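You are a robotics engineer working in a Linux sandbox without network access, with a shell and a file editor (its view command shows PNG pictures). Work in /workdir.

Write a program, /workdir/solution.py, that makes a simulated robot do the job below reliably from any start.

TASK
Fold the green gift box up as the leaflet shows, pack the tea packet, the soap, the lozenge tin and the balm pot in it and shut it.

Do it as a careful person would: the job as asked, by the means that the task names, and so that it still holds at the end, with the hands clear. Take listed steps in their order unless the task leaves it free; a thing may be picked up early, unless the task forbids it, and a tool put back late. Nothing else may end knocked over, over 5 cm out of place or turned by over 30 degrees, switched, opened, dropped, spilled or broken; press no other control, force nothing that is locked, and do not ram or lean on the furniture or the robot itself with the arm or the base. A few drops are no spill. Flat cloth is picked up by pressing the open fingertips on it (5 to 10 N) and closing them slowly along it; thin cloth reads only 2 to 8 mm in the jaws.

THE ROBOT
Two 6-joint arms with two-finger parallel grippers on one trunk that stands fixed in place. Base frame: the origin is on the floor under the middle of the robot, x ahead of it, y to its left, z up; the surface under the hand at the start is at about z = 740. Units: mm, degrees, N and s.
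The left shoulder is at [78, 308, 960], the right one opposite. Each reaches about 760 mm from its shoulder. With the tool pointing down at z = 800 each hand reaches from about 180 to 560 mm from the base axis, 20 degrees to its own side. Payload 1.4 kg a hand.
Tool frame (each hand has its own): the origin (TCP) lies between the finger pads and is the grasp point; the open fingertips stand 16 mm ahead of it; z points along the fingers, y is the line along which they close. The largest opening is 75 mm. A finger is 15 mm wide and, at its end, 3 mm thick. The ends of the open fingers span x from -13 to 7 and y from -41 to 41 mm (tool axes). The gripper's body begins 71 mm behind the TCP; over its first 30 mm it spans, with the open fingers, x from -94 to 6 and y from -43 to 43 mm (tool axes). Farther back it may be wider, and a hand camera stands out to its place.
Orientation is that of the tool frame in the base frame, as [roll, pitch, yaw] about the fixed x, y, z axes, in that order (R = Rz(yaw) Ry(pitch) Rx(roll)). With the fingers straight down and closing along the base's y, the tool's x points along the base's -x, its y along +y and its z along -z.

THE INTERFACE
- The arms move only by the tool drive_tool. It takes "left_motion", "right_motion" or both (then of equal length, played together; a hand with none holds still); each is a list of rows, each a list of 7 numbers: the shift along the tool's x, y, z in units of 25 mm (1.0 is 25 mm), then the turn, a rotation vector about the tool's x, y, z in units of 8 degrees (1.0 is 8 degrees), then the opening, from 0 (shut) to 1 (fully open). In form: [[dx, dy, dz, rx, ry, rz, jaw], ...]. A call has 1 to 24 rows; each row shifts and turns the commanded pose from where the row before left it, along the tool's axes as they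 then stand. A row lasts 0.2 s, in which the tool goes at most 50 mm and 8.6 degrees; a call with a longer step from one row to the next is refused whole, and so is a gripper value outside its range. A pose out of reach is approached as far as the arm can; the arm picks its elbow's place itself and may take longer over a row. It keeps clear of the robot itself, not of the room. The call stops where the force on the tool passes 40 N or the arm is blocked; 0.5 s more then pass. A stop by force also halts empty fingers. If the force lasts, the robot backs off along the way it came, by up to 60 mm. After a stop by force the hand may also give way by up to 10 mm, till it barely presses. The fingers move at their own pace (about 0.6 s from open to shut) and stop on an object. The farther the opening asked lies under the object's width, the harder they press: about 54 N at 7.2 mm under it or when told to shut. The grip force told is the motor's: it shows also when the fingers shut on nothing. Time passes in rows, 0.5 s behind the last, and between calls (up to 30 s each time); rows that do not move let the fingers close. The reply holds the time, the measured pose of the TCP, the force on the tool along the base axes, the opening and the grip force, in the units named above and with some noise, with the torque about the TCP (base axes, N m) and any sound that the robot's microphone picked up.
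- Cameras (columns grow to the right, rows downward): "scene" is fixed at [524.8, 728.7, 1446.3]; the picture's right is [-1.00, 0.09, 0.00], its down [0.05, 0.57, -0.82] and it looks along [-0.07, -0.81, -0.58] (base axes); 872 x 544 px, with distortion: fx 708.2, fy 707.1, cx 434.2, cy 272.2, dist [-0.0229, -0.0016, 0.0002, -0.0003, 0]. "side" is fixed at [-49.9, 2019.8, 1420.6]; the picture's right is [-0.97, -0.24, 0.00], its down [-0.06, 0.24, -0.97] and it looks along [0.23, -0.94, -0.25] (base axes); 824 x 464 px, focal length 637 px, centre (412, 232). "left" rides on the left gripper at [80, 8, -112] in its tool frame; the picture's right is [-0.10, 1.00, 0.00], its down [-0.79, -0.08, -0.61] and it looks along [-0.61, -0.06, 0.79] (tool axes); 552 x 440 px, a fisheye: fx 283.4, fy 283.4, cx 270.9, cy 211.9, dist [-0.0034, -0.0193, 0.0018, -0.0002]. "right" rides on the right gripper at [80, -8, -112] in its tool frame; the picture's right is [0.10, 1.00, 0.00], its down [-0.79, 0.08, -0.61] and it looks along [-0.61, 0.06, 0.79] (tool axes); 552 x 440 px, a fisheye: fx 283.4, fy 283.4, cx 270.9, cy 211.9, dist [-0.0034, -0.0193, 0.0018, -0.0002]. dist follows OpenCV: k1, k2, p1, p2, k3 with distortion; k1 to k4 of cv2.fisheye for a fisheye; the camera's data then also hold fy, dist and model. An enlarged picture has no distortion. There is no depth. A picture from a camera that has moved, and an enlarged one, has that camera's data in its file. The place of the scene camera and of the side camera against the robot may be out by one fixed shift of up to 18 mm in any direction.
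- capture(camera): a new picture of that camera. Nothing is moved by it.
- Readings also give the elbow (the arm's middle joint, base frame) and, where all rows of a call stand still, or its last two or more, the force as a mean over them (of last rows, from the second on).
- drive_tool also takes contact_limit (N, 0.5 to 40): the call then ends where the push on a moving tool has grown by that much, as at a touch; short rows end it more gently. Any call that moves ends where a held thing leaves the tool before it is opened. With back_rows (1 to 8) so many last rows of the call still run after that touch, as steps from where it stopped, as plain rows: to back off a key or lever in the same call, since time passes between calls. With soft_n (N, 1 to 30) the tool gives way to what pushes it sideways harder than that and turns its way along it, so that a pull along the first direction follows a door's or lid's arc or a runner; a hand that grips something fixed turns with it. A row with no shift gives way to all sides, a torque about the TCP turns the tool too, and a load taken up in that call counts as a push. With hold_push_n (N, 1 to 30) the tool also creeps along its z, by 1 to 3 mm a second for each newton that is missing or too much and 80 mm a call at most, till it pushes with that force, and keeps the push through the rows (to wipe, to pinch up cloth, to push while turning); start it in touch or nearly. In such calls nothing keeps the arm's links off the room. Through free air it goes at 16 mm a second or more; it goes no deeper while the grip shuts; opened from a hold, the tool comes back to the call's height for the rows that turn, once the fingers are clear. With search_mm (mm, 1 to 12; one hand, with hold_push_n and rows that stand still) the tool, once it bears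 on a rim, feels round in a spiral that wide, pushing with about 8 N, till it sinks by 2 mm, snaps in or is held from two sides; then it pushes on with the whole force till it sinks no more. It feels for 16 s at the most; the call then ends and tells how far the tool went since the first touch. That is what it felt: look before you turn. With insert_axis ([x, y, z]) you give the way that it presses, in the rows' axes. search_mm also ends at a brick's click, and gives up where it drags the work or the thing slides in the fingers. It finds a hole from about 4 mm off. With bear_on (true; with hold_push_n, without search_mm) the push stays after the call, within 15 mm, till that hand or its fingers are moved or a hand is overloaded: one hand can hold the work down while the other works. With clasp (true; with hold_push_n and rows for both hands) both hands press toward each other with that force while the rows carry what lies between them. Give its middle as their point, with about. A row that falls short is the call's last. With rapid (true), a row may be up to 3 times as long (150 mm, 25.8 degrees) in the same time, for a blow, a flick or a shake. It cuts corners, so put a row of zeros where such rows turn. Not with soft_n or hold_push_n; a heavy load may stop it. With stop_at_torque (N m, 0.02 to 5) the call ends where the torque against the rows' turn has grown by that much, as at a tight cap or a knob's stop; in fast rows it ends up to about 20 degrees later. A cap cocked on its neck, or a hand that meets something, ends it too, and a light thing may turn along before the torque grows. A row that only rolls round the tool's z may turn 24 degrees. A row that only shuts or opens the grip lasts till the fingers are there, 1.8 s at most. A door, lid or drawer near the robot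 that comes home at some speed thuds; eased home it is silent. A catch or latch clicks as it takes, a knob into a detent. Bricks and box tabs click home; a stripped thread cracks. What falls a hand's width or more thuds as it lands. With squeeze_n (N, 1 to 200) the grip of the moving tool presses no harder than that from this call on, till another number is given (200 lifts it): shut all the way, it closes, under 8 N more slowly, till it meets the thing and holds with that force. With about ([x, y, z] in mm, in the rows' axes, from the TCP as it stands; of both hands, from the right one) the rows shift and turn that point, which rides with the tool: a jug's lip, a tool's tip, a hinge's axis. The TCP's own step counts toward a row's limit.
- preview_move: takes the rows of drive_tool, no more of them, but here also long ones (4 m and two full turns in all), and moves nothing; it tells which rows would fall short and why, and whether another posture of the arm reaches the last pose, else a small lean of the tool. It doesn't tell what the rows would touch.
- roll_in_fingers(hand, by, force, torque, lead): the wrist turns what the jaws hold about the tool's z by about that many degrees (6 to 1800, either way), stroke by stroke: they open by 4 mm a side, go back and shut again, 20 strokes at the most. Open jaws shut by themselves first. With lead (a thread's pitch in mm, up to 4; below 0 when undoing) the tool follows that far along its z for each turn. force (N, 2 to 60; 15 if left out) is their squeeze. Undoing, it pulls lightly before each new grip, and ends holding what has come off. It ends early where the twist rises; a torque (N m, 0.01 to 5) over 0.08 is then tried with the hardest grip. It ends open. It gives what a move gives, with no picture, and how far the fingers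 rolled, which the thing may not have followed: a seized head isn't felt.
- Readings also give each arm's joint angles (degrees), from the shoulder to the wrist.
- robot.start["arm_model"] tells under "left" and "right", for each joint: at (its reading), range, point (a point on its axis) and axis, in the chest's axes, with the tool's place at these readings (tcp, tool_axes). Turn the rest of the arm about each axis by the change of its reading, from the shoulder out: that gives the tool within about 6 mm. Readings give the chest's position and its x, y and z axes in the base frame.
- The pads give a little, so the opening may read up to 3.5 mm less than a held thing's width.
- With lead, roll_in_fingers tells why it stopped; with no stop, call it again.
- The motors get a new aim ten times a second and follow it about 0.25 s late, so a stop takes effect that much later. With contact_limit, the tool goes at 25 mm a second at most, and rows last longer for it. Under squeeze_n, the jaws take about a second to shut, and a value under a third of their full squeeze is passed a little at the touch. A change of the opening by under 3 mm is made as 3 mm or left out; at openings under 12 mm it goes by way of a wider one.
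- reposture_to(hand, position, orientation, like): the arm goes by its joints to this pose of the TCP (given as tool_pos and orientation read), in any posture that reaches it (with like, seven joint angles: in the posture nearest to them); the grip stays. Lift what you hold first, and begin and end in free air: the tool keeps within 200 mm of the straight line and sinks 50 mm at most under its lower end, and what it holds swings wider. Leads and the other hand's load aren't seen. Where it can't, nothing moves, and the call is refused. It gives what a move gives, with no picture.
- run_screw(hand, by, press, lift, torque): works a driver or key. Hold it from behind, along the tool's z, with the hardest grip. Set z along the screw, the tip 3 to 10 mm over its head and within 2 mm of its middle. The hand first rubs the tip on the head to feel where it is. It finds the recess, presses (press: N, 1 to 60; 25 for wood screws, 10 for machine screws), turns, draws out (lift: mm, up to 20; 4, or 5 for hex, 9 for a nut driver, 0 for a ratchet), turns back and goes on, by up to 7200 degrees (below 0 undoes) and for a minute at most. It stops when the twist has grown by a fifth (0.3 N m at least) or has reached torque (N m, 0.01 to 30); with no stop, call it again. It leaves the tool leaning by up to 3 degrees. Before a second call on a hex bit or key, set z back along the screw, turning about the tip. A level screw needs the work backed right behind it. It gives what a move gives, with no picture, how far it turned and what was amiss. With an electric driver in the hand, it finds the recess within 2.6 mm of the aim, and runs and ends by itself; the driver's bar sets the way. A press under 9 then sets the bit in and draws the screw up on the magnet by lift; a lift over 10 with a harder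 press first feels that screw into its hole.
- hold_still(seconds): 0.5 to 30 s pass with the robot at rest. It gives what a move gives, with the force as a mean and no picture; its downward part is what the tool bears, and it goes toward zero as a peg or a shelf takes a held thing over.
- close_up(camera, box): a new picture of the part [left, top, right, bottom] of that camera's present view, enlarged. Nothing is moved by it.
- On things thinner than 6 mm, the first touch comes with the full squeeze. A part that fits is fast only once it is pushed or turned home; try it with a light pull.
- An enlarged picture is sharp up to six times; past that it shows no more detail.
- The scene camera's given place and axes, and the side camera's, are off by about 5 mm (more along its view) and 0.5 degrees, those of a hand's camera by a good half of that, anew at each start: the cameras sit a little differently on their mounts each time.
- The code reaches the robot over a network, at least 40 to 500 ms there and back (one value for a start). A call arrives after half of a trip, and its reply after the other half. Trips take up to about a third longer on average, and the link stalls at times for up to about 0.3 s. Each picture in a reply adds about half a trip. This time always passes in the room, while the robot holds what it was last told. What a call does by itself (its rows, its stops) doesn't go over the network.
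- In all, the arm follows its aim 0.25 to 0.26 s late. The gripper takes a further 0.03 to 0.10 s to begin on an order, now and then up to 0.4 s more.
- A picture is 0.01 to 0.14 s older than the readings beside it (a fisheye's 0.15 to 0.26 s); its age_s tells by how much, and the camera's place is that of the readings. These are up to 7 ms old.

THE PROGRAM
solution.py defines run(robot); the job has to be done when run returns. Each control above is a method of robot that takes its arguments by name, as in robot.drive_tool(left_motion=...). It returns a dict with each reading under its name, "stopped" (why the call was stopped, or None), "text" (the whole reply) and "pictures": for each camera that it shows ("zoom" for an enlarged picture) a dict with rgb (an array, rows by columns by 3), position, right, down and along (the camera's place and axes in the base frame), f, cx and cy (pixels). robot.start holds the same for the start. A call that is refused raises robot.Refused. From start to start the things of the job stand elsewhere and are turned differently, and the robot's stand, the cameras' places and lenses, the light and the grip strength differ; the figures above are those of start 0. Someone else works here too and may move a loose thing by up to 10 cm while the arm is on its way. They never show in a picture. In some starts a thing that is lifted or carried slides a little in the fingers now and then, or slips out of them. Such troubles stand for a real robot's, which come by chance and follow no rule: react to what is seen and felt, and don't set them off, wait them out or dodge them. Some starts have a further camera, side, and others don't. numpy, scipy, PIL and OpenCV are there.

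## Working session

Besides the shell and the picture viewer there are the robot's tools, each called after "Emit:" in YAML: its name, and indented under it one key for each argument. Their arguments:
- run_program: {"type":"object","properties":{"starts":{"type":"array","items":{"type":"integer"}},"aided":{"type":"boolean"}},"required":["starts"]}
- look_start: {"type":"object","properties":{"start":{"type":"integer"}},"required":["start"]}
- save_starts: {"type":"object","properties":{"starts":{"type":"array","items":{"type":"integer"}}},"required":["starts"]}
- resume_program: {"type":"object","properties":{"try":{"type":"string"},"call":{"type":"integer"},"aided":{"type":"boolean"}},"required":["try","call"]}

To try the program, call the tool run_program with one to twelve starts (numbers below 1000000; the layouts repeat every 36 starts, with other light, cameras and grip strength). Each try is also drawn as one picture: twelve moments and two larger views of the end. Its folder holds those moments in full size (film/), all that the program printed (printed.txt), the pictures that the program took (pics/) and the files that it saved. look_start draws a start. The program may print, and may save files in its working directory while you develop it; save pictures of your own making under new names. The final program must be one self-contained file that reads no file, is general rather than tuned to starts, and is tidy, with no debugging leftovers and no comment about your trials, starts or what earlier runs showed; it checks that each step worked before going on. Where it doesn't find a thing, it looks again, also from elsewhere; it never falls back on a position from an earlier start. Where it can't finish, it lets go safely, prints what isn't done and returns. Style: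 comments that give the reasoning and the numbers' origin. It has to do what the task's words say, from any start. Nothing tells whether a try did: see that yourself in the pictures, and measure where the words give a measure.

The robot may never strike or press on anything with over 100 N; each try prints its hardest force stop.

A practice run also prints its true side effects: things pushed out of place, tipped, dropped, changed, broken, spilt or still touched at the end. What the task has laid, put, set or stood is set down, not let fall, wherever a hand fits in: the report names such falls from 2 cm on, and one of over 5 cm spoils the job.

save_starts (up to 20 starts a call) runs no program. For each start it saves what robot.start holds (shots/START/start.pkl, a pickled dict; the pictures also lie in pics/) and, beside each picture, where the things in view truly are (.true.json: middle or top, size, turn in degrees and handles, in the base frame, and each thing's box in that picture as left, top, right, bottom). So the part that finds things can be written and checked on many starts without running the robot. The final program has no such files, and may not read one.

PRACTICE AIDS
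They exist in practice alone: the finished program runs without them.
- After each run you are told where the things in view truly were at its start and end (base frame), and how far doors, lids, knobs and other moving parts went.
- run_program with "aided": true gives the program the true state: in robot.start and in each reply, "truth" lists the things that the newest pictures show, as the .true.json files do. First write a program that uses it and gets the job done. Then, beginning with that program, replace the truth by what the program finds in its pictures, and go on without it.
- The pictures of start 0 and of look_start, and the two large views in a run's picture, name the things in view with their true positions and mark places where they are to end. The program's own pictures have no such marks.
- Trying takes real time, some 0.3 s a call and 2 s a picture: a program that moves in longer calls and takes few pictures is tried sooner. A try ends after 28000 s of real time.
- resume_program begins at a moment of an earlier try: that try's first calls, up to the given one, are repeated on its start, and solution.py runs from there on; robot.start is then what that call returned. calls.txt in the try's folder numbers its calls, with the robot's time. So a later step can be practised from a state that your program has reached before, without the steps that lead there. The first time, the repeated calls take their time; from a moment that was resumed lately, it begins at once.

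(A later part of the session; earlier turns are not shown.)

Emit:
run_program:
  starts: [56,68,72,76,79,80,81,82,83,84,85,91]
  aided: true

```text
start 56: the program ran to its end; ended at 409 s after 252 calls; force stops 0; side effects: none; picture: runs/076_start56/film.png
truly, at the start (base frame, mm): green gift box middle [286.0, -210.0, 741.0], turned -178.0 degrees; tea packet middle [242.0, 127.0, 758.0], turned -115.0 degrees; green gift box inside top [286.0, -212.0, 742.0], turned -178.0 degrees; soap middle [285.0, 213.0, 758.0], turned -115.0 degrees; lozenge tin middle [360.0, 175.0, 757.0], turned -115.0 degrees; balm pot middle [317.0, 90.0, 757.0], turned -117.0 degrees; goods board middle [301.0, 151.0, 744.0], turned -117.0 degrees; green gift box wall top middle [282.0, -83.0, 741.0], turned to -0.0 degrees (shut 90.0, open 0.0); green gift box front wall middle [283.0, -110.0, 741.0], turned to -0.0 degrees (shut 90.0, open 0.0); green gift box inner wall middle [282.0, -56.0, 741.0], turned to -0.0 degrees (shut 90.0, open 0.0); yellow t-shirt middle [532.0, 212.0, 774.0], its own corners (two of the hem, then the upper outer ends) [[471.0, 215.0, 742.0], [529.0, 215.0, 741.0], [557.0, 116.0, 741.0], [495.0, 286.0, 741.0]], the middle of its top edge [614.0, 190.0, 742.0], 19% lying open; green gift box right front ear middle [173.0, -111.0, 741.0], turned to -0.0 degrees (shut 90.0, open 0.0); green gift box left front ear middle [393.0, -105.0, 741.0], turned to -0.0 degrees (shut 90.0, open 0.0); green gift box right side middle [175.0, -213.0, 741.0], turned to 0.0 degrees (shut 90.0, open 0.0); green gift box left side middle [397.0, -207.0, 741.0], turned to 0.0 degrees (shut 90.0, open 0.0); green gift box back wall middle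 [289.0, -310.0, 741.0], turned to -0.0 degrees (shut 90.0, open 0.0)
truly, at the end (base frame, mm): green gift box middle [353.0, -272.0, 741.0], turned 169.0 degrees; tea packet middle [242.0, 127.0, 758.0], turned -115.0 degrees; green gift box inside top [353.0, -273.0, 743.0], turned 169.0 degrees; soap middle [285.0, 213.0, 758.0], turned -115.0 degrees; lozenge tin middle [360.0, 175.0, 757.0], turned -115.0 degrees; balm pot middle [317.0, 90.0, 757.0], turned -117.0 degrees; green gift box right side middle [268.0, -255.0, 766.0], turned to 87.7 degrees (shut 90.0, open 0.0); green gift box right back ear middle [245.0, -351.0, 765.0], turned to -9.0 degrees (shut 90.0, open 0.0); green gift box right front ear middle [310.0, -188.0, 767.0], turned to 88.0 degrees (shut 90.0, open 0.0); green gift box back wall middle [334.0, -370.0, 741.0], turned to -0.1 degrees (shut 90.0, open 0.0); green gift box left side middle [439.0, -288.0, 766.0], turned to 87.0 degrees (shut 90.0, open 0.0); green gift box left front ear middle [424.0, -212.0, 767.0], turned to 91.6 degrees (shut 90.0, open 0.0); green gift box left back ear middle [423.0, -386.0, 765.0], turned to -5.6 degrees (shut 90.0, open 0.0); green gift box front wall middle [372.0, -173.0, 741.0], turned to 0.0 degrees (shut 90.0, open 0.0); green gift box lid middle [316.0, -463.0, 741.0], turned to 0.1 degrees (shut 90.0, open 0.0); green gift box wall top middle [377.0, -147.0, 741.0], turned to -0.0 degrees (shut 90.0, open 0.0)
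truly, parts that move: green gift box wall top turns from 90 (shut) to 0 (open) degrees: -0 at the start, -0 to -0 on the way, -0 at the end; green gift box front wall turns from 90 (shut) to 0 (open) degrees: -0 at the start, -0 to 0.4 on the way, 0 at the end; green gift box inner wall turns from 90 (shut) to 0 (open) degrees: -0 at the start, -0 to -0 on the way, 0 at the end; green gift box right front ear turns from 90 (shut) to 0 (open) degrees: -0 at the start, -27.6 to 159.8 on the way, 88 at the end; green gift box left front ear turns from 90 (shut) to 0 (open) degrees: -0 at the start, -18 to 162.7 on the way, 91.6 at the end; green gift box right side turns from 90 (shut) to 0 (open) degrees: 0 at the start, 0 to 148 on the way, 87.7 at the end; green gift box left side turns from 90 (shut) to 0 (open) degrees: 0 at the start, 0 to 146.2 on the way, 87 at the end; green gift box back wall turns from 90 (shut) to 0 (open) degrees: -0 at the start, -0.1 to 0.5 on the way, -0.1 at the end

start 68: the program ran to its end; ended at 1023 s after 689 calls; force stops 0; side effects: none; picture: runs/076_start68/film.png
truly, at the start (base frame, mm): green gift box middle [309.0, -162.0, 741.0], turned 110.0 degrees; tea packet middle [485.0, 75.0, 758.0], turned -139.0 degrees; green gift box inside top [307.0, -163.0, 742.0], turned 110.0 degrees; soap middle [560.0, 135.0, 758.0], turned -139.0 degrees; lozenge tin middle [612.0, 69.0, 757.0], turned -139.0 degrees; balm pot middle [538.0, 9.0, 757.0], turned -141.0 degrees; green gift box front wall middle [403.0, -128.0, 741.0], turned to -0.0 degrees (shut 90.0, open 0.0); green gift box wall top middle [428.0, -118.0, 741.0], turned to -0.0 degrees (shut 90.0, open 0.0); green gift box left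 side middle [347.0, -266.0, 741.0], turned to 0.0 degrees (shut 90.0, open 0.0); green gift box left front ear middle [443.0, -231.0, 741.0], turned to -0.0 degrees (shut 90.0, open 0.0); green gift box inner wall middle [453.0, -109.0, 741.0], turned to -0.0 degrees (shut 90.0, open 0.0); green gift box back wall middle [215.0, -197.0, 741.0], turned to -0.0 degrees (shut 90.0, open 0.0); green gift box right side middle [270.0, -58.0, 741.0], turned to 0.0 degrees (shut 90.0, open 0.0); green gift box right front ear middle [366.0, -23.0, 741.0], turned to -0.0 degrees (shut 90.0, open 0.0); green gift box left back ear middle [254.0, -300.0, 741.0], turned to 0.0 degrees (shut 90.0, open 0.0); green gift box right back ear middle [177.0, -93.0, 741.0], turned to 0.0 degrees (shut 90.0, open 0.0)
truly, at the end (base frame, mm): green gift box middle [156.0, -351.0, 741.0], turned 3.0 degrees; tea packet middle [485.0, 75.0, 758.0], turned -139.0 degrees; green gift box inside top [156.0, -350.0, 743.0], turned 3.0 degrees; soap middle [560.0, 135.0, 758.0], turned -139.0 degrees; lozenge tin middle [612.0, 69.0, 757.0], turned -139.0 degrees; balm pot middle [538.0, 9.0, 757.0], turned -141.0 degrees; green gift box wall top middle [160.0, -424.0, 790.0], turned to 86.1 degrees (shut 90.0, open 0.0); green gift box inner wall middle [160.0, -421.0, 766.0], turned to 93.0 degrees (shut 90.0, open 0.0); green gift box front wall middle [161.0, -427.0, 766.0], turned to 89.4 degrees (shut 90.0, open 0.0); green gift box right side middle [242.0, -346.0, 766.0], turned to 91.3 degrees (shut 90.0, open 0.0); green gift box left side middle [70.0, -356.0, 766.0], turned to 89.0 degrees (shut 90.0, open 0.0); green gift box right back ear middle [211.0, -277.0, 765.0], turned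 to 93.5 degrees (shut 90.0, open 0.0); green gift box left back ear middle [92.0, -283.0, 766.0], turned to 91.2 degrees (shut 90.0, open 0.0); green gift box right front ear middle [217.0, -421.0, 765.0], turned to 89.6 degrees (shut 90.0, open 0.0); green gift box left front ear middle [103.0, -427.0, 766.0], turned to 89.6 degrees (shut 90.0, open 0.0); green gift box back wall middle [150.0, -251.0, 741.0], turned to -0.0 degrees (shut 90.0, open 0.0)
truly, parts that move: green gift box front wall turns from 90 (shut) to 0 (open) degrees: -0 at the start, -0.5 to 102.3 on the way, 89.4 at the end; green gift box wall top turns from 90 (shut) to 0 (open) degrees: -0 at the start, -0 to 105 on the way, 86.1 at the end; green gift box left side turns from 90 (shut) to 0 (open) degrees: 0 at the start, 0 to 144.3 on the way, 89 at the end; green gift box left front ear turns from 90 (shut) to 0 (open) degrees: -0 at the start, -19.3 to 162.2 on the way, 89.6 at the end; green gift box inner wall turns from 90 (shut) to 0 (open) degrees: -0 at the start, -0 to 107.2 on the way, 93 at the end; green gift box back wall turns from 90 (shut) to 0 (open) degrees: -0 at the start, -0.7 to 1.1 on the way, -0 at the end; green gift box right side turns from 90 (shut) to 0 (open) degrees: 0 at the start, 0 to 145 on the way, 91.3 at the end; green gift box right front ear turns from 90 (shut) to 0 (open) degrees: -0 at the start, -21.5 to 157.1 on the way, 89.6 at the end

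start 72: the program ran to its end; ended at 1040 s after 651 calls; force stops 0; side effects: none; picture: runs/076_start72/film.png
truly, at the start (base frame, mm): green gift box middle [407.0, -266.0, 741.0], turned -169.0 degrees; tea packet middle [459.0, 7.0, 758.0], turned -89.0 degrees; green gift box inside top [408.0, -267.0, 742.0], turned -169.0 degrees; soap middle [462.0, 103.0, 758.0], turned -89.0 degrees; lozenge tin middle [546.0, 100.0, 757.0], turned -89.0 degrees; balm pot middle [543.0, 4.0, 757.0], turned -91.0 degrees; green gift box right side middle [299.0, -286.0, 741.0], turned to -0.0 degrees (shut 90.0, open 0.0); green gift box front wall middle [389.0, -168.0, 741.0], turned to -0.0 degrees (shut 90.0, open 0.0); green gift box right front ear middle [280.0, -186.0, 741.0], turned to -0.0 degrees (shut 90.0, open 0.0); green gift box wall top middle [384.0, -141.0, 741.0], turned to -0.0 degrees (shut 90.0, open 0.0); green gift box back wall middle [426.0, -364.0, 741.0], turned to -0.0 degrees (shut 90.0, open 0.0); green gift box inner wall middle [379.0, -115.0, 741.0], turned to -0.0 degrees (shut 90.0, open 0.0); green gift box right back ear middle [317.0, -384.0, 741.0], turned to 0.0 degrees (shut 90.0, open 0.0); green gift box left side middle [516.0, -246.0, 741.0], turned to 0.0 degrees (shut 90.0, open 0.0); green gift box left front ear middle [497.0, -145.0, 741.0], turned to -0.0 degrees (shut 90.0, open 0.0); green gift box left back ear middle [534.0, -343.0, 741.0], turned to 0.0 degrees (shut 90.0, open 0.0)
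truly, at the end (base frame, mm): green gift box middle [388.0, -150.0, 741.0], turned -177.0 degrees; tea packet middle [362.0, -182.0, 752.0], turned -177.0 degrees; green gift box inside top [388.0, -152.0, 742.0], turned -177.0 degrees; soap middle [414.0, -126.0, 752.0], turned -177.0 degrees; lozenge tin middle [348.0, -123.0, 751.0], turned 3.0 degrees; balm pot middle [424.0, -181.0, 752.0], turned -127.0 degrees; green gift box right back ear middle [332.0, -225.0, 765.0], turned to 90.5 degrees (shut 90.0, open 0.0); green gift box back wall middle [391.0, -227.0, 766.0], turned to 87.7 degrees (shut 90.0, open 0.0); green gift box left back ear middle [451.0, -220.0, 766.0], turned to 90.8 degrees (shut 90.0, open 0.0); green gift box right lid wing middle [308.0, -157.0, 769.0], turned to 96.8 degrees (shut 90.0, open 0.0); green gift box lid middle [388.0, -157.0, 788.0], turned to 93.7 degrees (shut 90.0, open 0.0); green gift box right side middle [302.0, -154.0, 766.0], turned to 89.8 degrees (shut 90.0, open 0.0); green gift box left lid wing middle [468.0, -150.0, 769.0], turned to 96.3 degrees (shut 90.0, open 0.0); green gift box left side middle [474.0, -146.0, 766.0], turned to 89.6 degrees (shut 90.0, open 0.0); green gift box wall top middle [385.0, -77.0, 790.0], turned to 85.7 degrees (shut 90.0, open 0.0); green gift box lid flap middle [385.0, -85.0, 766.0], turned to 86.2 degrees (shut 90.0, open 0.0)
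truly, parts that move: green gift box right side turns from 90 (shut) to 0 (open) degrees: -0 at the start, -0 to 143.7 on the way, 89.8 at the end; green gift box front wall turns from 90 (shut) to 0 (open) degrees: -0 at the start, -0.1 to 90.6 on the way, 89.4 at the end; green gift box right front ear turns from 90 (shut) to 0 (open) degrees: -0 at the start, -13 to 160 on the way, 89.6 at the end; green gift box wall top turns from 90 (shut) to 0 (open) degrees: -0 at the start, -0 to 105.5 on the way, 85.7 at the end; green gift box back wall turns from 90 (shut) to 0 (open) degrees: -0 at the start, -0.2 to 90.5 on the way, 87.7 at the end; green gift box inner wall turns from 90 (shut) to 0 (open) degrees: -0 at the start, -0.1 to 99.5 on the way, 93.5 at the end; green gift box right back ear turns from 90 (shut) to 0 (open) degrees: 0 at the start, -13 to 160.4 on the way, 90.5 at the end; green gift box left side turns from 90 (shut) to 0 (open) degrees: 0 at the start, 0 to 146.5 on the way, 89.6 at the end

start 76: the program ran to its end; ended at 1039 s after 611 calls; force stops 0; side effects: none; picture: runs/076_start76/film.png
truly, at the start (base frame, mm): green gift box middle [470.0, -253.0, 741.0], turned 168.0 degrees; tea packet middle [423.0, 41.0, 758.0], turned -90.0 degrees; green gift box inside top [469.0, -254.0, 742.0], turned 168.0 degrees; soap middle [426.0, 137.0, 758.0], turned -90.0 degrees; lozenge tin middle [509.0, 135.0, 757.0], turned -90.0 degrees; balm pot middle [507.0, 39.0, 757.0], turned -92.0 degrees; goods board middle [466.0, 88.0, 744.0], turned -92.0 degrees; green gift box right front ear middle [382.0, -130.0, 741.0], turned to -0.0 degrees (shut 90.0, open 0.0); green gift box right side middle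 [361.0, -230.0, 741.0], turned to 0.0 degrees (shut 90.0, open 0.0); green gift box front wall middle [490.0, -155.0, 741.0], turned to -0.0 degrees (shut 90.0, open 0.0); green gift box wall top middle [495.0, -128.0, 741.0], turned to -0.0 degrees (shut 90.0, open 0.0); green gift box right back ear middle [341.0, -327.0, 741.0], turned to 0.0 degrees (shut 90.0, open 0.0); green gift box inner wall middle [501.0, -102.0, 741.0], turned to -0.0 degrees (shut 90.0, open 0.0); green gift box back wall middle [449.0, -350.0, 741.0], turned to -0.0 degrees (shut 90.0, open 0.0); green gift box right lid wing middle [330.0, -427.0, 741.0], turned to 0.0 degrees (shut 90.0, open 0.0); green gift box left front ear middle [598.0, -175.0, 741.0], turned to -0.0 degrees (shut 90.0, open 0.0)
truly, at the end (base frame, mm): green gift box middle [411.0, -174.0, 741.0], turned 179.0 degrees; tea packet middle [381.0, -204.0, 752.0], turned 179.0 degrees; green gift box inside top [411.0, -175.0, 742.0], turned 179.0 degrees; soap middle [443.0, -152.0, 752.0], turned 178.0 degrees; lozenge tin middle [375.0, -146.0, 751.0], turned -1.0 degrees; balm pot middle [448.0, -208.0, 752.0], turned -122.0 degrees; green gift box right back ear middle [349.0, -245.0, 766.0], turned to 89.8 degrees (shut 90.0, open 0.0); green gift box back wall middle [409.0, -250.0, 766.0], turned to 87.7 degrees (shut 90.0, open 0.0); green gift box left back ear middle [469.0, -248.0, 766.0], turned to 89.7 degrees (shut 90.0, open 0.0); green gift box right lid wing middle [331.0, -176.0, 768.0], turned to 97.5 degrees (shut 90.0, open 0.0); green gift box lid middle [411.0, -180.0, 787.0], turned to 94.8 degrees (shut 90.0, open 0.0); green gift box right side middle [324.0, -172.0, 766.0], turned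 to 89.6 degrees (shut 90.0, open 0.0); green gift box left lid wing middle [491.0, -179.0, 768.0], turned to 97.0 degrees (shut 90.0, open 0.0); green gift box left side middle [497.0, -176.0, 766.0], turned to 89.6 degrees (shut 90.0, open 0.0); goods board middle [466.0, 88.0, 744.0], turned -92.0 degrees; green gift box wall top middle [413.0, -101.0, 790.0], turned to 84.9 degrees (shut 90.0, open 0.0)
truly, parts that move: green gift box right front ear turns from 90 (shut) to 0 (open) degrees: -0 at the start, -14.3 to 159 on the way, 89.6 at the end; green gift box right side turns from 90 (shut) to 0 (open) degrees: 0 at the start, 0 to 143.2 on the way, 89.6 at the end; green gift box front wall turns from 90 (shut) to 0 (open) degrees: -0 at the start, -0.1 to 90.6 on the way, 89.4 at the end; green gift box wall top turns from 90 (shut) to 0 (open) degrees: -0 at the start, -0 to 104.2 on the way, 84.9 at the end; green gift box right back ear turns from 90 (shut) to 0 (open) degrees: 0 at the start, -14.3 to 159.8 on the way, 89.8 at the end; green gift box inner wall turns from 90 (shut) to 0 (open) degrees: -0 at the start, -0 to 108.3 on the way, 94.2 at the end; green gift box back wall turns from 90 (shut) to 0 (open) degrees: -0 at the start, -0.2 to 90.5 on the way, 87.7 at the end; green gift box right lid wing turns from 90 (shut) to 0 (open) degrees: 0 at the start, 0 to 172 on the way, 97.5 at the end

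start 79: the program ran to its end; ended at 1062 s after 703 calls; force stops 0; side effects: none; picture: runs/076_start79/film.png
truly, at the start (base frame, mm): green gift box middle [490.0, -160.0, 741.0], turned -152.0 degrees; tea packet middle [423.0, 85.0, 758.0], turned -77.0 degrees; green gift box inside top [491.0, -161.0, 742.0], turned -152.0 degrees; soap middle [406.0, 179.0, 758.0], turned -77.0 degrees; lozenge tin middle [488.0, 195.0, 757.0], turned -77.0 degrees; balm pot middle [506.0, 100.0, 757.0], turned -79.0 degrees; green gift box right front ear middle [345.0, -122.0, 741.0], turned to -0.0 degrees (shut 90.0, open 0.0); green gift box inner wall middle [418.0, -24.0, 741.0], turned to -0.0 degrees (shut 90.0, open 0.0); green gift box wall top middle [430.0, -48.0, 741.0], turned to -0.0 degrees (shut 90.0, open 0.0); green gift box front wall middle [443.0, -72.0, 741.0], turned to -0.0 degrees (shut 90.0, open 0.0); goods board middle [456.0, 140.0, 744.0], turned -79.0 degrees; green gift box right side middle [392.0, -212.0, 741.0], turned to 0.0 degrees (shut 90.0, open 0.0); green gift box left front ear middle [540.0, -18.0, 741.0], turned to -0.0 degrees (shut 90.0, open 0.0); green gift box right back ear middle [439.0, -300.0, 741.0], turned to 0.0 degrees (shut 90.0, open 0.0); green gift box left side middle [588.0, -108.0, 741.0], turned to 0.0 degrees (shut 90.0, open 0.0); green gift box back wall middle [537.0, -248.0, 741.0], turned to -0.0 degrees (shut 90.0, open 0.0)
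truly, at the end (base frame, mm): green gift box middle [357.0, -80.0, 741.0], turned -173.0 degrees; tea packet middle [334.0, -115.0, 752.0], turned 7.0 degrees; green gift box inside top [358.0, -81.0, 742.0], turned -173.0 degrees; soap middle [386.0, -50.0, 752.0], turned 8.0 degrees; lozenge tin middle [316.0, -57.0, 751.0], turned 7.0 degrees; balm pot middle [398.0, -107.0, 752.0], turned -46.0 degrees; green gift box right back ear middle [308.0, -160.0, 765.0], turned to 89.8 degrees (shut 90.0, open 0.0); goods board middle [456.0, 140.0, 744.0], turned -79.0 degrees; green gift box back wall middle [367.0, -156.0, 766.0], turned to 87.6 degrees (shut 90.0, open 0.0); green gift box left back ear middle [425.0, -144.0, 765.0], turned to 89.9 degrees (shut 90.0, open 0.0); green gift box right lid wing middle [278.0, -94.0, 768.0], turned to 96.5 degrees (shut 90.0, open 0.0); green gift box right side middle [272.0, -91.0, 766.0], turned to 89.9 degrees (shut 90.0, open 0.0); green gift box lid middle [358.0, -86.0, 787.0], turned to 94.7 degrees (shut 90.0, open 0.0); green gift box wall top middle [348.0, -7.0, 790.0], turned to 85.5 degrees (shut 90.0, open 0.0); yellow t-shirt middle [638.0, 257.0, 774.0], its own corners (two of the hem, then the upper outer ends) [[577.0, 248.0, 742.0], [634.0, 260.0, 741.0], [682.0, 168.0, 741.0], [587.0, 322.0, 741.0]], the middle of its top edge [722.0, 252.0, 742.0], 19% lying open; green gift box front wall middle [348.0, -5.0, 766.0], turned to 89.4 degrees (shut 90.0, open 0.0)
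truly, parts that move: green gift box right front ear turns from 90 (shut) to 0 (open) degrees: -0 at the start, -13 to 162.1 on the way, 89.6 at the end; green gift box inner wall turns from 90 (shut) to 0 (open) degrees: -0 at the start, -0.1 to 108.8 on the way, 93.7 at the end; green gift box wall top turns from 90 (shut) to 0 (open) degrees: -0 at the start, -0 to 108.4 on the way, 85.5 at the end; green gift box front wall turns from 90 (shut) to 0 (open) degrees: -0 at the start, -0.1 to 90.6 on the way, 89.4 at the end; green gift box right side turns from 90 (shut) to 0 (open) degrees: 0 at the start, 0 to 142.1 on the way, 89.9 at the end; green gift box left front ear turns from 90 (shut) to 0 (open) degrees: -0 at the start, -23.5 to 160.7 on the way, 89.6 at the end; green gift box right back ear turns from 90 (shut) to 0 (open) degrees: 0 at the start, -12.9 to 161.2 on the way, 89.8 at the end; green gift box left side turns from 90 (shut) to 0 (open) degrees: 0 at the start, 0 to 148.4 on the way, 91.2 at the end

start 80: the program ran to its end; ended at 1584 s after 986 calls; force stops 1, the hardest at 40 N; side effects: gift board was pushed out of place; picture: runs/076_start80/film.png
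truly, at the start (base frame, mm): green gift box middle [478.0, -245.0, 741.0], turned -152.0 degrees; tea packet middle [462.0, 67.0, 758.0], turned -86.0 degrees; green gift box inside top [479.0, -247.0, 742.0], turned -152.0 degrees; soap middle [459.0, 163.0, 758.0], turned -86.0 degrees; lozenge tin middle [543.0, 166.0, 757.0], turned -86.0 degrees; balm pot middle [546.0, 70.0, 757.0], turned -88.0 degrees; green gift box right side middle [380.0, -297.0, 741.0], turned to -0.0 degrees (shut 90.0, open 0.0); green gift box right front ear middle [333.0, -207.0, 741.0], turned to -0.0 degrees (shut 90.0, open 0.0); green gift box front wall middle [431.0, -157.0, 741.0], turned to -0.0 degrees (shut 90.0, open 0.0); green gift box wall top middle [419.0, -133.0, 741.0], turned to -0.0 degrees (shut 90.0, open 0.0); green gift box inner wall middle [406.0, -109.0, 741.0], turned to -0.0 degrees (shut 90.0, open 0.0); green gift box right back ear middle [427.0, -385.0, 741.0], turned to 0.0 degrees (shut 90.0, open 0.0); green gift box back wall middle [525.0, -334.0, 741.0], turned to -0.0 degrees (shut 90.0, open 0.0); green gift box left side middle [576.0, -194.0, 741.0], turned to 0.0 degrees (shut 90.0, open 0.0); green gift box left front ear middle [528.0, -104.0, 741.0], turned to -0.0 degrees (shut 90.0, open 0.0); green gift box left back ear middle [622.0, -282.0, 741.0], turned to 0.0 degrees (shut 90.0, open 0.0)
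truly, at the end (base frame, mm): green gift box middle [424.0, -7.0, 741.0], turned -175.0 degrees; tea packet middle [375.0, -27.0, 752.0], turned -179.0 degrees; green gift box inside top [424.0, -9.0, 742.0], turned -175.0 degrees; soap middle [449.0, 26.0, 752.0], turned 13.0 degrees; lozenge tin middle [369.0, 16.0, 751.0], turned 1.0 degrees; balm pot middle [469.0, -16.0, 752.0], turned -51.0 degrees; green gift box lid flap middle [429.0, -67.0, 930.0], turned to 39.8 degrees (shut 90.0, open 0.0); green gift box wall top middle [418.0, 66.0, 790.0], turned to 80.2 degrees (shut 90.0, open 0.0); green gift box lid middle [431.0, -98.0, 848.0], turned to 52.7 degrees (shut 90.0, open 0.0); green gift box left lid wing middle [510.0, -73.0, 847.0], turned to 95.7 degrees (shut 90.0, open 0.0); green gift box inner wall middle [418.0, 62.0, 767.0], turned to 98.8 degrees (shut 90.0, open 0.0); green gift box right lid wing middle [350.0, -86.0, 847.0], turned to 96.1 degrees (shut 90.0, open 0.0); green gift box front wall middle [418.0, 68.0, 766.0], turned to 89.5 degrees (shut 90.0, open 0.0); green gift box left front ear middle [475.0, 70.0, 766.0], turned to 89.6 degrees (shut 90.0, open 0.0); green gift box right front ear middle [361.0, 61.0, 766.0], turned to 89.6 degrees (shut 90.0, open 0.0); green gift box left side middle [510.0, 0.0, 766.0], turned to 89.1 degrees (shut 90.0, open 0.0)
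truly, parts that move: green gift box right side turns from 90 (shut) to 0 (open) degrees: -0 at the start, -0 to 144.4 on the way, 89.3 at the end; green gift box right front ear turns from 90 (shut) to 0 (open) degrees: -0 at the start, -14.5 to 161.1 on the way, 89.6 at the end; green gift box front wall turns from 90 (shut) to 0 (open) degrees: -0 at the start, -0.2 to 101.8 on the way, 89.5 at the end; green gift box wall top turns from 90 (shut) to 0 (open) degrees: -0 at the start, -0 to 90.7 on the way, 80.2 at the end; green gift box inner wall turns from 90 (shut) to 0 (open) degrees: -0 at the start, -0 to 108.6 on the way, 98.8 at the end; green gift box right back ear turns from 90 (shut) to 0 (open) degrees: 0 at the start, -14.5 to 160.1 on the way, 95.9 at the end; green gift box back wall turns from 90 (shut) to 0 (open) degrees: -0 at the start, -1.1 to 90.6 on the way, 45.6 at the end; green gift box left side turns from 90 (shut) to 0 (open) degrees: 0 at the start, 0 to 142.2 on the way, 89.1 at the end

start 81: the program ran to its end; ended at 1263 s after 690 calls; force stops 0; side effects: none; picture: runs/076_start81/film.png
truly, at the start (base frame, mm): green gift box middle [473.0, -202.0, 741.0], turned 166.0 degrees; tea packet middle [390.0, 62.0, 758.0], turned -97.0 degrees; green gift box inside top [473.0, -204.0, 742.0], turned 166.0 degrees; soap middle [405.0, 157.0, 758.0], turned -97.0 degrees; lozenge tin middle [488.0, 144.0, 757.0], turned -97.0 degrees; balm pot middle [473.0, 50.0, 757.0], turned -99.0 degrees; goods board middle [439.0, 103.0, 744.0], turned -99.0 degrees; green gift box right front ear middle [391.0, -77.0, 741.0], turned to -0.0 degrees (shut 90.0, open 0.0); green gift box right side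 middle [366.0, -175.0, 741.0], turned to 0.0 degrees (shut 90.0, open 0.0); green gift box right back ear middle [342.0, -272.0, 741.0], turned to 0.0 degrees (shut 90.0, open 0.0); green gift box front wall middle [498.0, -105.0, 741.0], turned to -0.0 degrees (shut 90.0, open 0.0); green gift box wall top middle [504.0, -79.0, 741.0], turned to -0.0 degrees (shut 90.0, open 0.0); green gift box inner wall middle [511.0, -53.0, 741.0], turned to -0.0 degrees (shut 90.0, open 0.0); green gift box back wall middle [449.0, -299.0, 741.0], turned to -0.0 degrees (shut 90.0, open 0.0); yellow t-shirt middle [655.0, 203.0, 774.0], its own corners (two of the hem, then the upper outer ends) [[594.0, 199.0, 742.0], [651.0, 206.0, 741.0], [692.0, 111.0, 741.0], [610.0, 272.0, 741.0]], the middle of its top edge [739.0, 191.0, 742.0], 19% lying open; green gift box right lid wing middle [327.0, -370.0, 741.0], turned to 0.0 degrees (shut 90.0, open 0.0)
truly, at the end (base frame, mm): green gift box middle [402.0, -132.0, 741.0], turned -177.0 degrees; tea packet middle [378.0, -163.0, 752.0], turned -177.0 degrees; green gift box inside top [402.0, -133.0, 742.0], turned -177.0 degrees; soap middle [435.0, -107.0, 752.0], turned -177.0 degrees; lozenge tin middle [362.0, -107.0, 751.0], turned 3.0 degrees; balm pot middle [440.0, -163.0, 752.0], turned -140.0 degrees; green gift box right back ear middle [346.0, -208.0, 765.0], turned to 89.5 degrees (shut 90.0, open 0.0); green gift box back wall middle [406.0, -208.0, 766.0], turned to 87.6 degrees (shut 90.0, open 0.0); green gift box left back ear middle [466.0, -202.0, 766.0], turned to 89.6 degrees (shut 90.0, open 0.0); green gift box right lid wing middle [323.0, -140.0, 768.0], turned to 98.4 degrees (shut 90.0, open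 0.0); green gift box right side middle [316.0, -136.0, 766.0], turned to 89.8 degrees (shut 90.0, open 0.0); green gift box lid middle [403.0, -138.0, 787.0], turned to 94.8 degrees (shut 90.0, open 0.0); goods board middle [439.0, 103.0, 744.0], turned -99.0 degrees; green gift box left lid wing middle [482.0, -132.0, 768.0], turned to 97.4 degrees (shut 90.0, open 0.0); green gift box left side middle [489.0, -127.0, 766.0], turned to 89.6 degrees (shut 90.0, open 0.0); green gift box right front ear middle [341.0, -62.0, 765.0], turned to 89.6 degrees (shut 90.0, open 0.0)
truly, parts that move: green gift box right front ear turns from 90 (shut) to 0 (open) degrees: -0 at the start, -17.1 to 161.4 on the way, 89.6 at the end; green gift box right side turns from 90 (shut) to 0 (open) degrees: 0 at the start, 0 to 143.6 on the way, 89.8 at the end; green gift box right back ear turns from 90 (shut) to 0 (open) degrees: 0 at the start, -17.1 to 160.6 on the way, 89.5 at the end; green gift box front wall turns from 90 (shut) to 0 (open) degrees: -0 at the start, -0.1 to 99.7 on the way, 89.5 at the end; green gift box wall top turns from 90 (shut) to 0 (open) degrees: -0 at the start, -0.1 to 101.6 on the way, 84.3 at the end; green gift box inner wall turns from 90 (shut) to 0 (open) degrees: -0 at the start, -0.1 to 107.8 on the way, 95.4 at the end; green gift box back wall turns from 90 (shut) to 0 (open) degrees: -0 at the start, -0.3 to 90.6 on the way, 87.6 at the end; green gift box right lid wing turns from 90 (shut) to 0 (open) degrees: 0 at the start, 0 to 172 on the way, 98.4 at the end

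start 82: the program ran to its end; ended at 1089 s after 607 calls; force stops 0; side effects: none; picture: runs/076_start82/film.png
truly, at the start (base frame, mm): green gift box middle [443.0, -295.0, 741.0], turned 154.0 degrees; tea packet middle [384.0, 31.0, 758.0], turned -104.0 degrees; green gift box inside top [442.0, -296.0, 742.0], turned 154.0 degrees; soap middle [411.0, 123.0, 758.0], turned -104.0 degrees; lozenge tin middle [491.0, 100.0, 757.0], turned -104.0 degrees; balm pot middle [465.0, 8.0, 757.0], turned -106.0 degrees; green gift box right side middle [344.0, -246.0, 741.0], turned to 0.0 degrees (shut 90.0, open 0.0); green gift box right front ear middle [388.0, -155.0, 741.0], turned to -0.0 degrees (shut 90.0, open 0.0); green gift box right back ear middle [300.0, -336.0, 741.0], turned to 0.0 degrees (shut 90.0, open 0.0); green gift box front wall middle [487.0, -205.0, 741.0], turned to -0.0 degrees (shut 90.0, open 0.0); green gift box wall top middle [499.0, -181.0, 741.0], turned to -0.0 degrees (shut 90.0, open 0.0); green gift box back wall middle [399.0, -385.0, 741.0], turned to -0.0 degrees (shut 90.0, open 0.0); green gift box inner wall middle [510.0, -157.0, 741.0], turned to -0.0 degrees (shut 90.0, open 0.0); green gift box right lid wing middle [265.0, -429.0, 741.0], turned to 0.0 degrees (shut 90.0, open 0.0); green gift box left side middle [542.0, -343.0, 741.0], turned to 0.0 degrees (shut 90.0, open 0.0); green gift box lid middle [357.0, -471.0, 741.0], turned to 0.0 degrees (shut 90.0, open 0.0)
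truly, at the end (base frame, mm): green gift box middle [387.0, -151.0, 741.0], turned 180.0 degrees; tea packet middle [353.0, -183.0, 752.0], turned 180.0 degrees; green gift box inside top [387.0, -153.0, 742.0], turned 180.0 degrees; soap middle [423.0, -127.0, 752.0], turned -180.0 degrees; lozenge tin middle [346.0, -126.0, 751.0], turned 179.0 degrees; balm pot middle [423.0, -186.0, 752.0], turned -139.0 degrees; green gift box right back ear middle [327.0, -224.0, 766.0], turned to 89.4 degrees (shut 90.0, open 0.0); green gift box back wall middle [387.0, -228.0, 766.0], turned to 87.7 degrees (shut 90.0, open 0.0); green gift box left back ear middle [447.0, -224.0, 765.0], turned to 89.6 degrees (shut 90.0, open 0.0); green gift box lid middle [387.0, -158.0, 787.0], turned to 94.9 degrees (shut 90.0, open 0.0); green gift box right lid wing middle [307.0, -155.0, 768.0], turned to 98.3 degrees (shut 90.0, open 0.0); green gift box right side middle [301.0, -151.0, 766.0], turned to 89.6 degrees (shut 90.0, open 0.0); green gift box left lid wing middle [467.0, -155.0, 768.0], turned to 96.9 degrees (shut 90.0, open 0.0); green gift box left side middle [473.0, -151.0, 766.0], turned to 89.6 degrees (shut 90.0, open 0.0); goods board middle [438.0, 66.0, 744.0], turned -106.0 degrees; green gift box wall top middle [387.0, -78.0, 790.0], turned to 84.5 degrees (shut 90.0, open 0.0)
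truly, parts that move: green gift box right side turns from 90 (shut) to 0 (open) degrees: 0 at the start, 0 to 148.9 on the way, 89.6 at the end; green gift box right front ear turns from 90 (shut) to 0 (open) degrees: -0 at the start, -24.9 to 159.6 on the way, 89.6 at the end; green gift box right back ear turns from 90 (shut) to 0 (open) degrees: 0 at the start, -25.3 to 158.1 on the way, 89.4 at the end; green gift box front wall turns from 90 (shut) to 0 (open) degrees: -0 at the start, -0.1 to 103.6 on the way, 89.5 at the end; green gift box wall top turns from 90 (shut) to 0 (open) degrees: -0 at the start, -0 to 105 on the way, 84.5 at the end; green gift box back wall turns from 90 (shut) to 0 (open) degrees: -0 at the start, -0.2 to 90.5 on the way, 87.7 at the end; green gift box inner wall turns from 90 (shut) to 0 (open) degrees: -0 at the start, -0 to 108.5 on the way, 94.7 at the end; green gift box right lid wing turns from 90 (shut) to 0 (open) degrees: 0 at the start, 0 to 172 on the way, 98.3 at the end

start 83: the program ran to its end; ended at 1311 s after 683 calls; force stops 0; side effects: none; picture: runs/076_start83/film.png
truly, at the start (base frame, mm): green gift box middle [470.0, -257.0, 741.0], turned 141.0 degrees; tea packet middle [402.0, 0.0, 758.0], turned -92.0 degrees; green gift box inside top [469.0, -258.0, 742.0], turned 141.0 degrees; soap middle [409.0, 95.0, 758.0], turned -92.0 degrees; lozenge tin middle [492.0, 89.0, 757.0], turned -92.0 degrees; balm pot middle [485.0, -7.0, 757.0], turned -94.0 degrees; green gift box right back ear middle [322.0, -264.0, 741.0], turned to 0.0 degrees (shut 90.0, open 0.0); green gift box right side middle [385.0, -187.0, 741.0], turned to 0.0 degrees (shut 90.0, open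 0.0); goods board middle [447.0, 44.0, 744.0], turned -94.0 degrees; green gift box right lid wing middle [267.0, -347.0, 741.0], turned to 0.0 degrees (shut 90.0, open 0.0); green gift box back wall middle [407.0, -334.0, 741.0], turned to -0.0 degrees (shut 90.0, open 0.0); green gift box right front ear middle [449.0, -108.0, 741.0], turned to -0.0 degrees (shut 90.0, open 0.0); green gift box lid middle [347.0, -408.0, 741.0], turned to 0.0 degrees (shut 90.0, open 0.0); green gift box front wall middle [534.0, -179.0, 741.0], turned to -0.0 degrees (shut 90.0, open 0.0); green gift box wall top middle [551.0, -158.0, 741.0], turned to -0.0 degrees (shut 90.0, open 0.0); green gift box left back ear middle [493.0, -404.0, 741.0], turned to 0.0 degrees (shut 90.0, open 0.0)
truly, at the end (base frame, mm): green gift box middle [380.0, -153.0, 741.0], turned 179.0 degrees; tea packet middle [349.0, -184.0, 752.0], turned 179.0 degrees; green gift box inside top [380.0, -154.0, 742.0], turned 179.0 degrees; soap middle [414.0, -130.0, 752.0], turned 179.0 degrees; lozenge tin middle [343.0, -125.0, 751.0], turned -1.0 degrees; balm pot middle [420.0, -186.0, 752.0], turned -125.0 degrees; green gift box right back ear middle [319.0, -225.0, 765.0], turned to 89.5 degrees (shut 90.0, open 0.0); green gift box back wall middle [379.0, -229.0, 766.0], turned to 87.6 degrees (shut 90.0, open 0.0); green gift box left back ear middle [438.0, -227.0, 765.0], turned to 89.4 degrees (shut 90.0, open 0.0); green gift box lid middle [380.0, -159.0, 787.0], turned to 94.9 degrees (shut 90.0, open 0.0); green gift box right lid wing middle [300.0, -155.0, 768.0], turned to 98.1 degrees (shut 90.0, open 0.0); green gift box right side middle [294.0, -152.0, 766.0], turned to 90.2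 degrees (shut 90.0, open 0.0); green gift box left lid wing middle [459.0, -158.0, 768.0], turned to 98.8 degrees (shut 90.0, open 0.0); green gift box left side middle [466.0, -154.0, 766.0], turned to 89.9 degrees (shut 90.0, open 0.0); green gift box wall top middle [381.0, -80.0, 790.0], turned to 82.3 degrees (shut 90.0, open 0.0); goods board middle [447.0, 44.0, 744.0], turned -94.0 degrees
truly, parts that move: green gift box right back ear turns from 90 (shut) to 0 (open) degrees: 0 at the start, -30.2 to 159 on the way, 89.5 at the end; green gift box right side turns from 90 (shut) to 0 (open) degrees: 0 at the start, 0 to 148.9 on the way, 90.2 at the end; green gift box right lid wing turns from 90 (shut) to 0 (open) degrees: 0 at the start, 0 to 172 on the way, 98.1 at the end; green gift box back wall turns from 90 (shut) to 0 (open) degrees: -0 at the start, -0.2 to 90.5 on the way, 87.6 at the end; green gift box right front ear turns from 90 (shut) to 0 (open) degrees: -0 at the start, -30.3 to 160.6 on the way, 89.6 at the end; green gift box lid turns from 90 (shut) to 0 (open) degrees: 0 at the start, -0.6 to 94.9 on the way, 94.9 at the end; green gift box front wall turns from 90 (shut) to 0 (open) degrees: -0 at the start, -0.1 to 90.6 on the way, 89.5 at the end; green gift box wall top turns from 90 (shut) to 0 (open) degrees: -0 at the start, -0 to 94.5 on the way, 82.3 at the end

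start 84: the program ran to its end; ended at 1298 s after 648 calls; force stops 1, the hardest at 40 N; side effects: none; picture: runs/076_start84/film.png
truly, at the start (base frame, mm): green gift box middle [487.0, -262.0, 741.0], turned 145.0 degrees; tea packet middle [429.0, 28.0, 758.0], turned -84.0 degrees; green gift box inside top [486.0, -263.0, 742.0], turned 145.0 degrees; soap middle [422.0, 124.0, 758.0], turned -84.0 degrees; lozenge tin middle [506.0, 130.0, 757.0], turned -84.0 degrees; balm pot middle [513.0, 34.0, 757.0], turned -86.0 degrees; green gift box right side middle [396.0, -199.0, 741.0], turned to 0.0 degrees (shut 90.0, open 0.0); green gift box right back ear middle [340.0, -281.0, 741.0], turned to 0.0 degrees (shut 90.0, open 0.0); green gift box right front ear middle [454.0, -115.0, 741.0], turned to -0.0 degrees (shut 90.0, open 0.0); green gift box right lid wing middle [291.0, -368.0, 741.0], turned to 0.0 degrees (shut 90.0, open 0.0); green gift box back wall middle [430.0, -344.0, 741.0], turned to -0.0 degrees (shut 90.0, open 0.0); green gift box lid middle [376.0, -422.0, 741.0], turned to 0.0 degrees (shut 90.0, open 0.0); green gift box front wall middle [544.0, -179.0, 741.0], turned to -0.0 degrees (shut 90.0, open 0.0); green gift box wall top middle [559.0, -157.0, 741.0], turned to -0.0 degrees (shut 90.0, open 0.0); green gift box inner wall middle [574.0, -135.0, 741.0], turned to -0.0 degrees (shut 90.0, open 0.0); green gift box left back ear middle [521.0, -406.0, 741.0], turned to 0.0 degrees (shut 90.0, open 0.0)
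truly, at the end (base frame, mm): green gift box middle [401.0, -153.0, 741.0], turned 178.0 degrees; tea packet middle [371.0, -182.0, 752.0], turned 178.0 degrees; green gift box inside top [401.0, -155.0, 742.0], turned 178.0 degrees; soap middle [435.0, -130.0, 752.0], turned 179.0 degrees; lozenge tin middle [364.0, -124.0, 751.0], turned -3.0 degrees; balm pot middle [441.0, -187.0, 752.0], turned -129.0 degrees; green gift box right back ear middle [339.0, -224.0, 766.0], turned to 91.1 degrees (shut 90.0, open 0.0); green gift box back wall middle [399.0, -230.0, 766.0], turned to 88.1 degrees (shut 90.0, open 0.0); green gift box left back ear middle [459.0, -227.0, 766.0], turned to 91.0 degrees (shut 90.0, open 0.0); green gift box lid middle [401.0, -159.0, 787.0], turned to 94.1 degrees (shut 90.0, open 0.0); green gift box right lid wing middle [322.0, -154.0, 768.0], turned to 97.8 degrees (shut 90.0, open 0.0); green gift box right side middle [315.0, -151.0, 766.0], turned to 89.6 degrees (shut 90.0, open 0.0); green gift box left lid wing middle [481.0, -159.0, 768.0], turned to 97.2 degrees (shut 90.0, open 0.0); green gift box left side middle [488.0, -156.0, 766.0], turned to 89.6 degrees (shut 90.0, open 0.0); goods board middle [467.0, 79.0, 744.0], turned -86.0 degrees; green gift box wall top middle [404.0, -80.0, 790.0], turned to 85.0 degrees (shut 90.0, open 0.0)
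truly, parts that move: green gift box right side turns from 90 (shut) to 0 (open) degrees: 0 at the start, 0 to 140.3 on the way, 89.6 at the end; green gift box right back ear turns from 90 (shut) to 0 (open) degrees: 0 at the start, -9.2 to 158.9 on the way, 91.1 at the end; green gift box right front ear turns from 90 (shut) to 0 (open) degrees: -0 at the start, -9.2 to 160.6 on the way, 89.6 at the end; green gift box right lid wing turns from 90 (shut) to 0 (open) degrees: 0 at the start, 0 to 172 on the way, 97.8 at the end; green gift box back wall turns from 90 (shut) to 0 (open) degrees: -0 at the start, -0.2 to 90.5 on the way, 88.1 at the end; green gift box lid turns from 90 (shut) to 0 (open) degrees: 0 at the start, -0.9 to 94.1 on the way, 94.1 at the end; green gift box front wall turns from 90 (shut) to 0 (open) degrees: -0 at the start, -0.1 to 100.1 on the way, 89.4 at the end; green gift box wall top turns from 90 (shut) to 0 (open) degrees: -0 at the start, -0 to 104.5 on the way, 85 at the end

start 85: the program ran to its end; ended at 1001 s after 663 calls; force stops 0; side effects: none; picture: runs/076_start85/film.png
truly, at the start (base frame, mm): green gift box middle [381.0, -260.0, 741.0], turned -171.0 degrees; tea packet middle [403.0, -10.0, 758.0], turned -91.0 degrees; green gift box inside top [381.0, -261.0, 742.0], turned -171.0 degrees; soap middle [409.0, 86.0, 758.0], turned -91.0 degrees; lozenge tin middle [493.0, 81.0, 757.0], turned -91.0 degrees; balm pot middle [487.0, -15.0, 757.0], turned -93.0 degrees; green gift box right front ear middle [256.0, -177.0, 741.0], turned to -0.0 degrees (shut 90.0, open 0.0); green gift box wall top middle [361.0, -134.0, 741.0], turned to -0.0 degrees (shut 90.0, open 0.0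); green gift box front wall middle [365.0, -161.0, 741.0], turned to -0.0 degrees (shut 90.0, open 0.0); green gift box inner wall middle [356.0, -108.0, 741.0], turned to -0.0 degrees (shut 90.0, open 0.0); green gift box right side middle [272.0, -277.0, 741.0], turned to -0.0 degrees (shut 90.0, open 0.0); green gift box left front ear middle [474.0, -141.0, 741.0], turned to -0.0 degrees (shut 90.0, open 0.0); green gift box left side middle [490.0, -242.0, 741.0], turned to 0.0 degrees (shut 90.0, open 0.0); green gift box right back ear middle [288.0, -375.0, 741.0], turned to 0.0 degrees (shut 90.0, open 0.0); green gift box back wall middle [397.0, -358.0, 741.0], turned to -0.0 degrees (shut 90.0, open 0.0); goods board middle [448.0, 36.0, 744.0], turned -93.0 degrees
truly, at the end (base frame, mm): green gift box middle [372.0, -165.0, 741.0], turned 176.0 degrees; tea packet middle [338.0, -196.0, 752.0], turned 176.0 degrees; green gift box inside top [372.0, -166.0, 742.0], turned 176.0 degrees; soap middle [410.0, -143.0, 752.0], turned 176.0 degrees; lozenge tin middle [337.0, -136.0, 751.0], turned -4.0 degrees; balm pot middle [407.0, -201.0, 752.0], turned -136.0 degrees; green gift box right back ear middle [307.0, -234.0, 765.0], turned to 89.5 degrees (shut 90.0, open 0.0); green gift box back wall middle [367.0, -241.0, 766.0], turned to 87.7 degrees (shut 90.0, open 0.0); green gift box left back ear middle [427.0, -241.0, 766.0], turned to 89.7 degrees (shut 90.0, open 0.0); green gift box lid middle [371.0, -171.0, 787.0], turned to 94.9 degrees (shut 90.0, open 0.0); green gift box right lid wing middle [292.0, -164.0, 768.0], turned to 96.8 degrees (shut 90.0, open 0.0); green gift box right side middle [286.0, -159.0, 766.0], turned to 89.8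 degrees (shut 90.0, open 0.0); green gift box left lid wing middle [452.0, -174.0, 768.0], turned to 95.5 degrees (shut 90.0, open 0.0); green gift box left side middle [458.0, -170.0, 766.0], turned to 89.6 degrees (shut 90.0, open 0.0); green gift box wall top middle [377.0, -92.0, 790.0], turned to 83.2 degrees (shut 90.0, open 0.0); green gift box right front ear middle [320.0, -88.0, 766.0], turned to 89.6 degrees (shut 90.0, open 0.0)
truly, parts that move: green gift box right front ear turns from 90 (shut) to 0 (open) degrees: -0 at the start, -12.9 to 161.2 on the way, 89.6 at the end; green gift box wall top turns from 90 (shut) to 0 (open) degrees: -0 at the start, -0 to 99.7 on the way, 83.2 at the end; green gift box front wall turns from 90 (shut) to 0 (open) degrees: -0 at the start, -0.6 to 104.4 on the way, 89.5 at the end; green gift box inner wall turns from 90 (shut) to 0 (open) degrees: -0 at the start, -0 to 108.4 on the way, 95.9 at the end; green gift box right side turns from 90 (shut) to 0 (open) degrees: -0 at the start, -0 to 142 on the way, 89.8 at the end; green gift box left front ear turns from 90 (shut) to 0 (open) degrees: -0 at the start, -5.7 to 161.5 on the way, 89.6 at the end; green gift box left side turns from 90 (shut) to 0 (open) degrees: 0 at the start, 0 to 138.6 on the way, 89.6 at the end; green gift box right back ear turns from 90 (shut) to 0 (open) degrees: 0 at the start, -12.8 to 160.1 on the way, 89.5 at the end

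start 91: the program ran to its end; ended at 1159 s after 703 calls; force stops 0; side effects: none; picture: runs/076_start91/film.png
truly, at the start (base frame, mm): green gift box middle [394.0, -259.0, 741.0], turned 142.0 degrees; tea packet middle [450.0, -5.0, 758.0], turned -98.0 degrees; green gift box inside top [393.0, -261.0, 742.0], turned 142.0 degrees; soap middle [467.0, 90.0, 758.0], turned -98.0 degrees; lozenge tin middle [550.0, 75.0, 757.0], turned -98.0 degrees; balm pot middle [533.0, -19.0, 757.0], turned -100.0 degrees; green gift box right side middle [307.0, -191.0, 741.0], turned to -0.0 degrees (shut 90.0, open 0.0); green gift box right back ear middle [246.0, -269.0, 741.0], turned to 0.0 degrees (shut 90.0, open 0.0); green gift box back wall middle [332.0, -338.0, 741.0], turned to -0.0 degrees (shut 90.0, open 0.0); green gift box right front ear middle [371.0, -111.0, 741.0], turned to -0.0 degrees (shut 90.0, open 0.0); green gift box front wall middle [456.0, -181.0, 741.0], turned to -0.0 degrees (shut 90.0, open 0.0); green gift box wall top middle [473.0, -160.0, 741.0], turned to -0.0 degrees (shut 90.0, open 0.0); green gift box inner wall middle [490.0, -139.0, 741.0], turned to -0.0 degrees (shut 90.0, open 0.0); green gift box left side middle [481.0, -328.0, 741.0], turned to -0.0 degrees (shut 90.0, open 0.0); green gift box right lid wing middle [191.0, -352.0, 741.0], turned to 0.0 degrees (shut 90.0, open 0.0); green gift box lid middle [272.0, -413.0, 741.0], turned to -0.0 degrees (shut 90.0, open 0.0)
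truly, at the end (base frame, mm): green gift box middle [393.0, -164.0, 741.0], turned 167.0 degrees; tea packet middle [358.0, -186.0, 752.0], turned 166.0 degrees; green gift box inside top [393.0, -166.0, 742.0], turned 167.0 degrees; soap middle [431.0, -147.0, 752.0], turned 167.0 degrees; lozenge tin middle [369.0, -130.0, 751.0], turned -13.0 degrees; balm pot middle [533.0, -19.0, 757.0], turned -100.0 degrees; green gift box wall top middle [410.0, -93.0, 790.0], turned to 84.0 degrees (shut 90.0, open 0.0); green gift box right front ear middle [354.0, -80.0, 766.0], turned to 89.6 degrees (shut 90.0, open 0.0); green gift box inner wall middle [409.0, -96.0, 766.0], turned to 95.1 degrees (shut 90.0, open 0.0); green gift box right side middle [309.0, -145.0, 766.0], turned to 89.4 degrees (shut 90.0, open 0.0); green gift box front wall middle [410.0, -90.0, 766.0], turned to 89.4 degrees (shut 90.0, open 0.0); green gift box right back ear middle [318.0, -223.0, 766.0], turned to 88.0 degrees (shut 90.0, open 0.0); green gift box left front ear middle [466.0, -106.0, 766.0], turned to 89.6 degrees (shut 90.0, open 0.0); green gift box left side middle [478.0, -184.0, 766.0], turned to 89.0 degrees (shut 90.0, open 0.0); green gift box back wall middle [372.0, -258.0, 754.0], turned to 31.2 degrees (shut 90.0, open 0.0); green gift box left back ear middle [435.0, -249.0, 766.0], turned to 89.4 degrees (shut 90.0, open 0.0)
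truly, parts that move: green gift box right side turns from 90 (shut) to 0 (open) degrees: -0 at the start, -0 to 139 on the way, 89.4 at the end; green gift box right back ear turns from 90 (shut) to 0 (open) degrees: 0 at the start, -6.5 to 157.2 on the way, 88 at the end; green gift box back wall turns from 90 (shut) to 0 (open) degrees: -0 at the start, -0.3 to 76.2 on the way, 31.2 at the end; green gift box right front ear turns from 90 (shut) to 0 (open) degrees: -0 at the start, -6.6 to 159.1 on the way, 89.6 at the end; green gift box front wall turns from 90 (shut) to 0 (open) degrees: -0 at the start, -0.1 to 90.6 on the way, 89.4 at the end; green gift box wall top turns from 90 (shut) to 0 (open) degrees: -0 at the start, -0 to 103.3 on the way, 84 at the end; green gift box inner wall turns from 90 (shut) to 0 (open) degrees: -0 at the start, -0 to 107.8 on the way, 95.1 at the end; green gift box left side turns from 90 (shut) to 0 (open) degrees: -0 at the start, -0 to 147.7 on the way, 89 at the end
```

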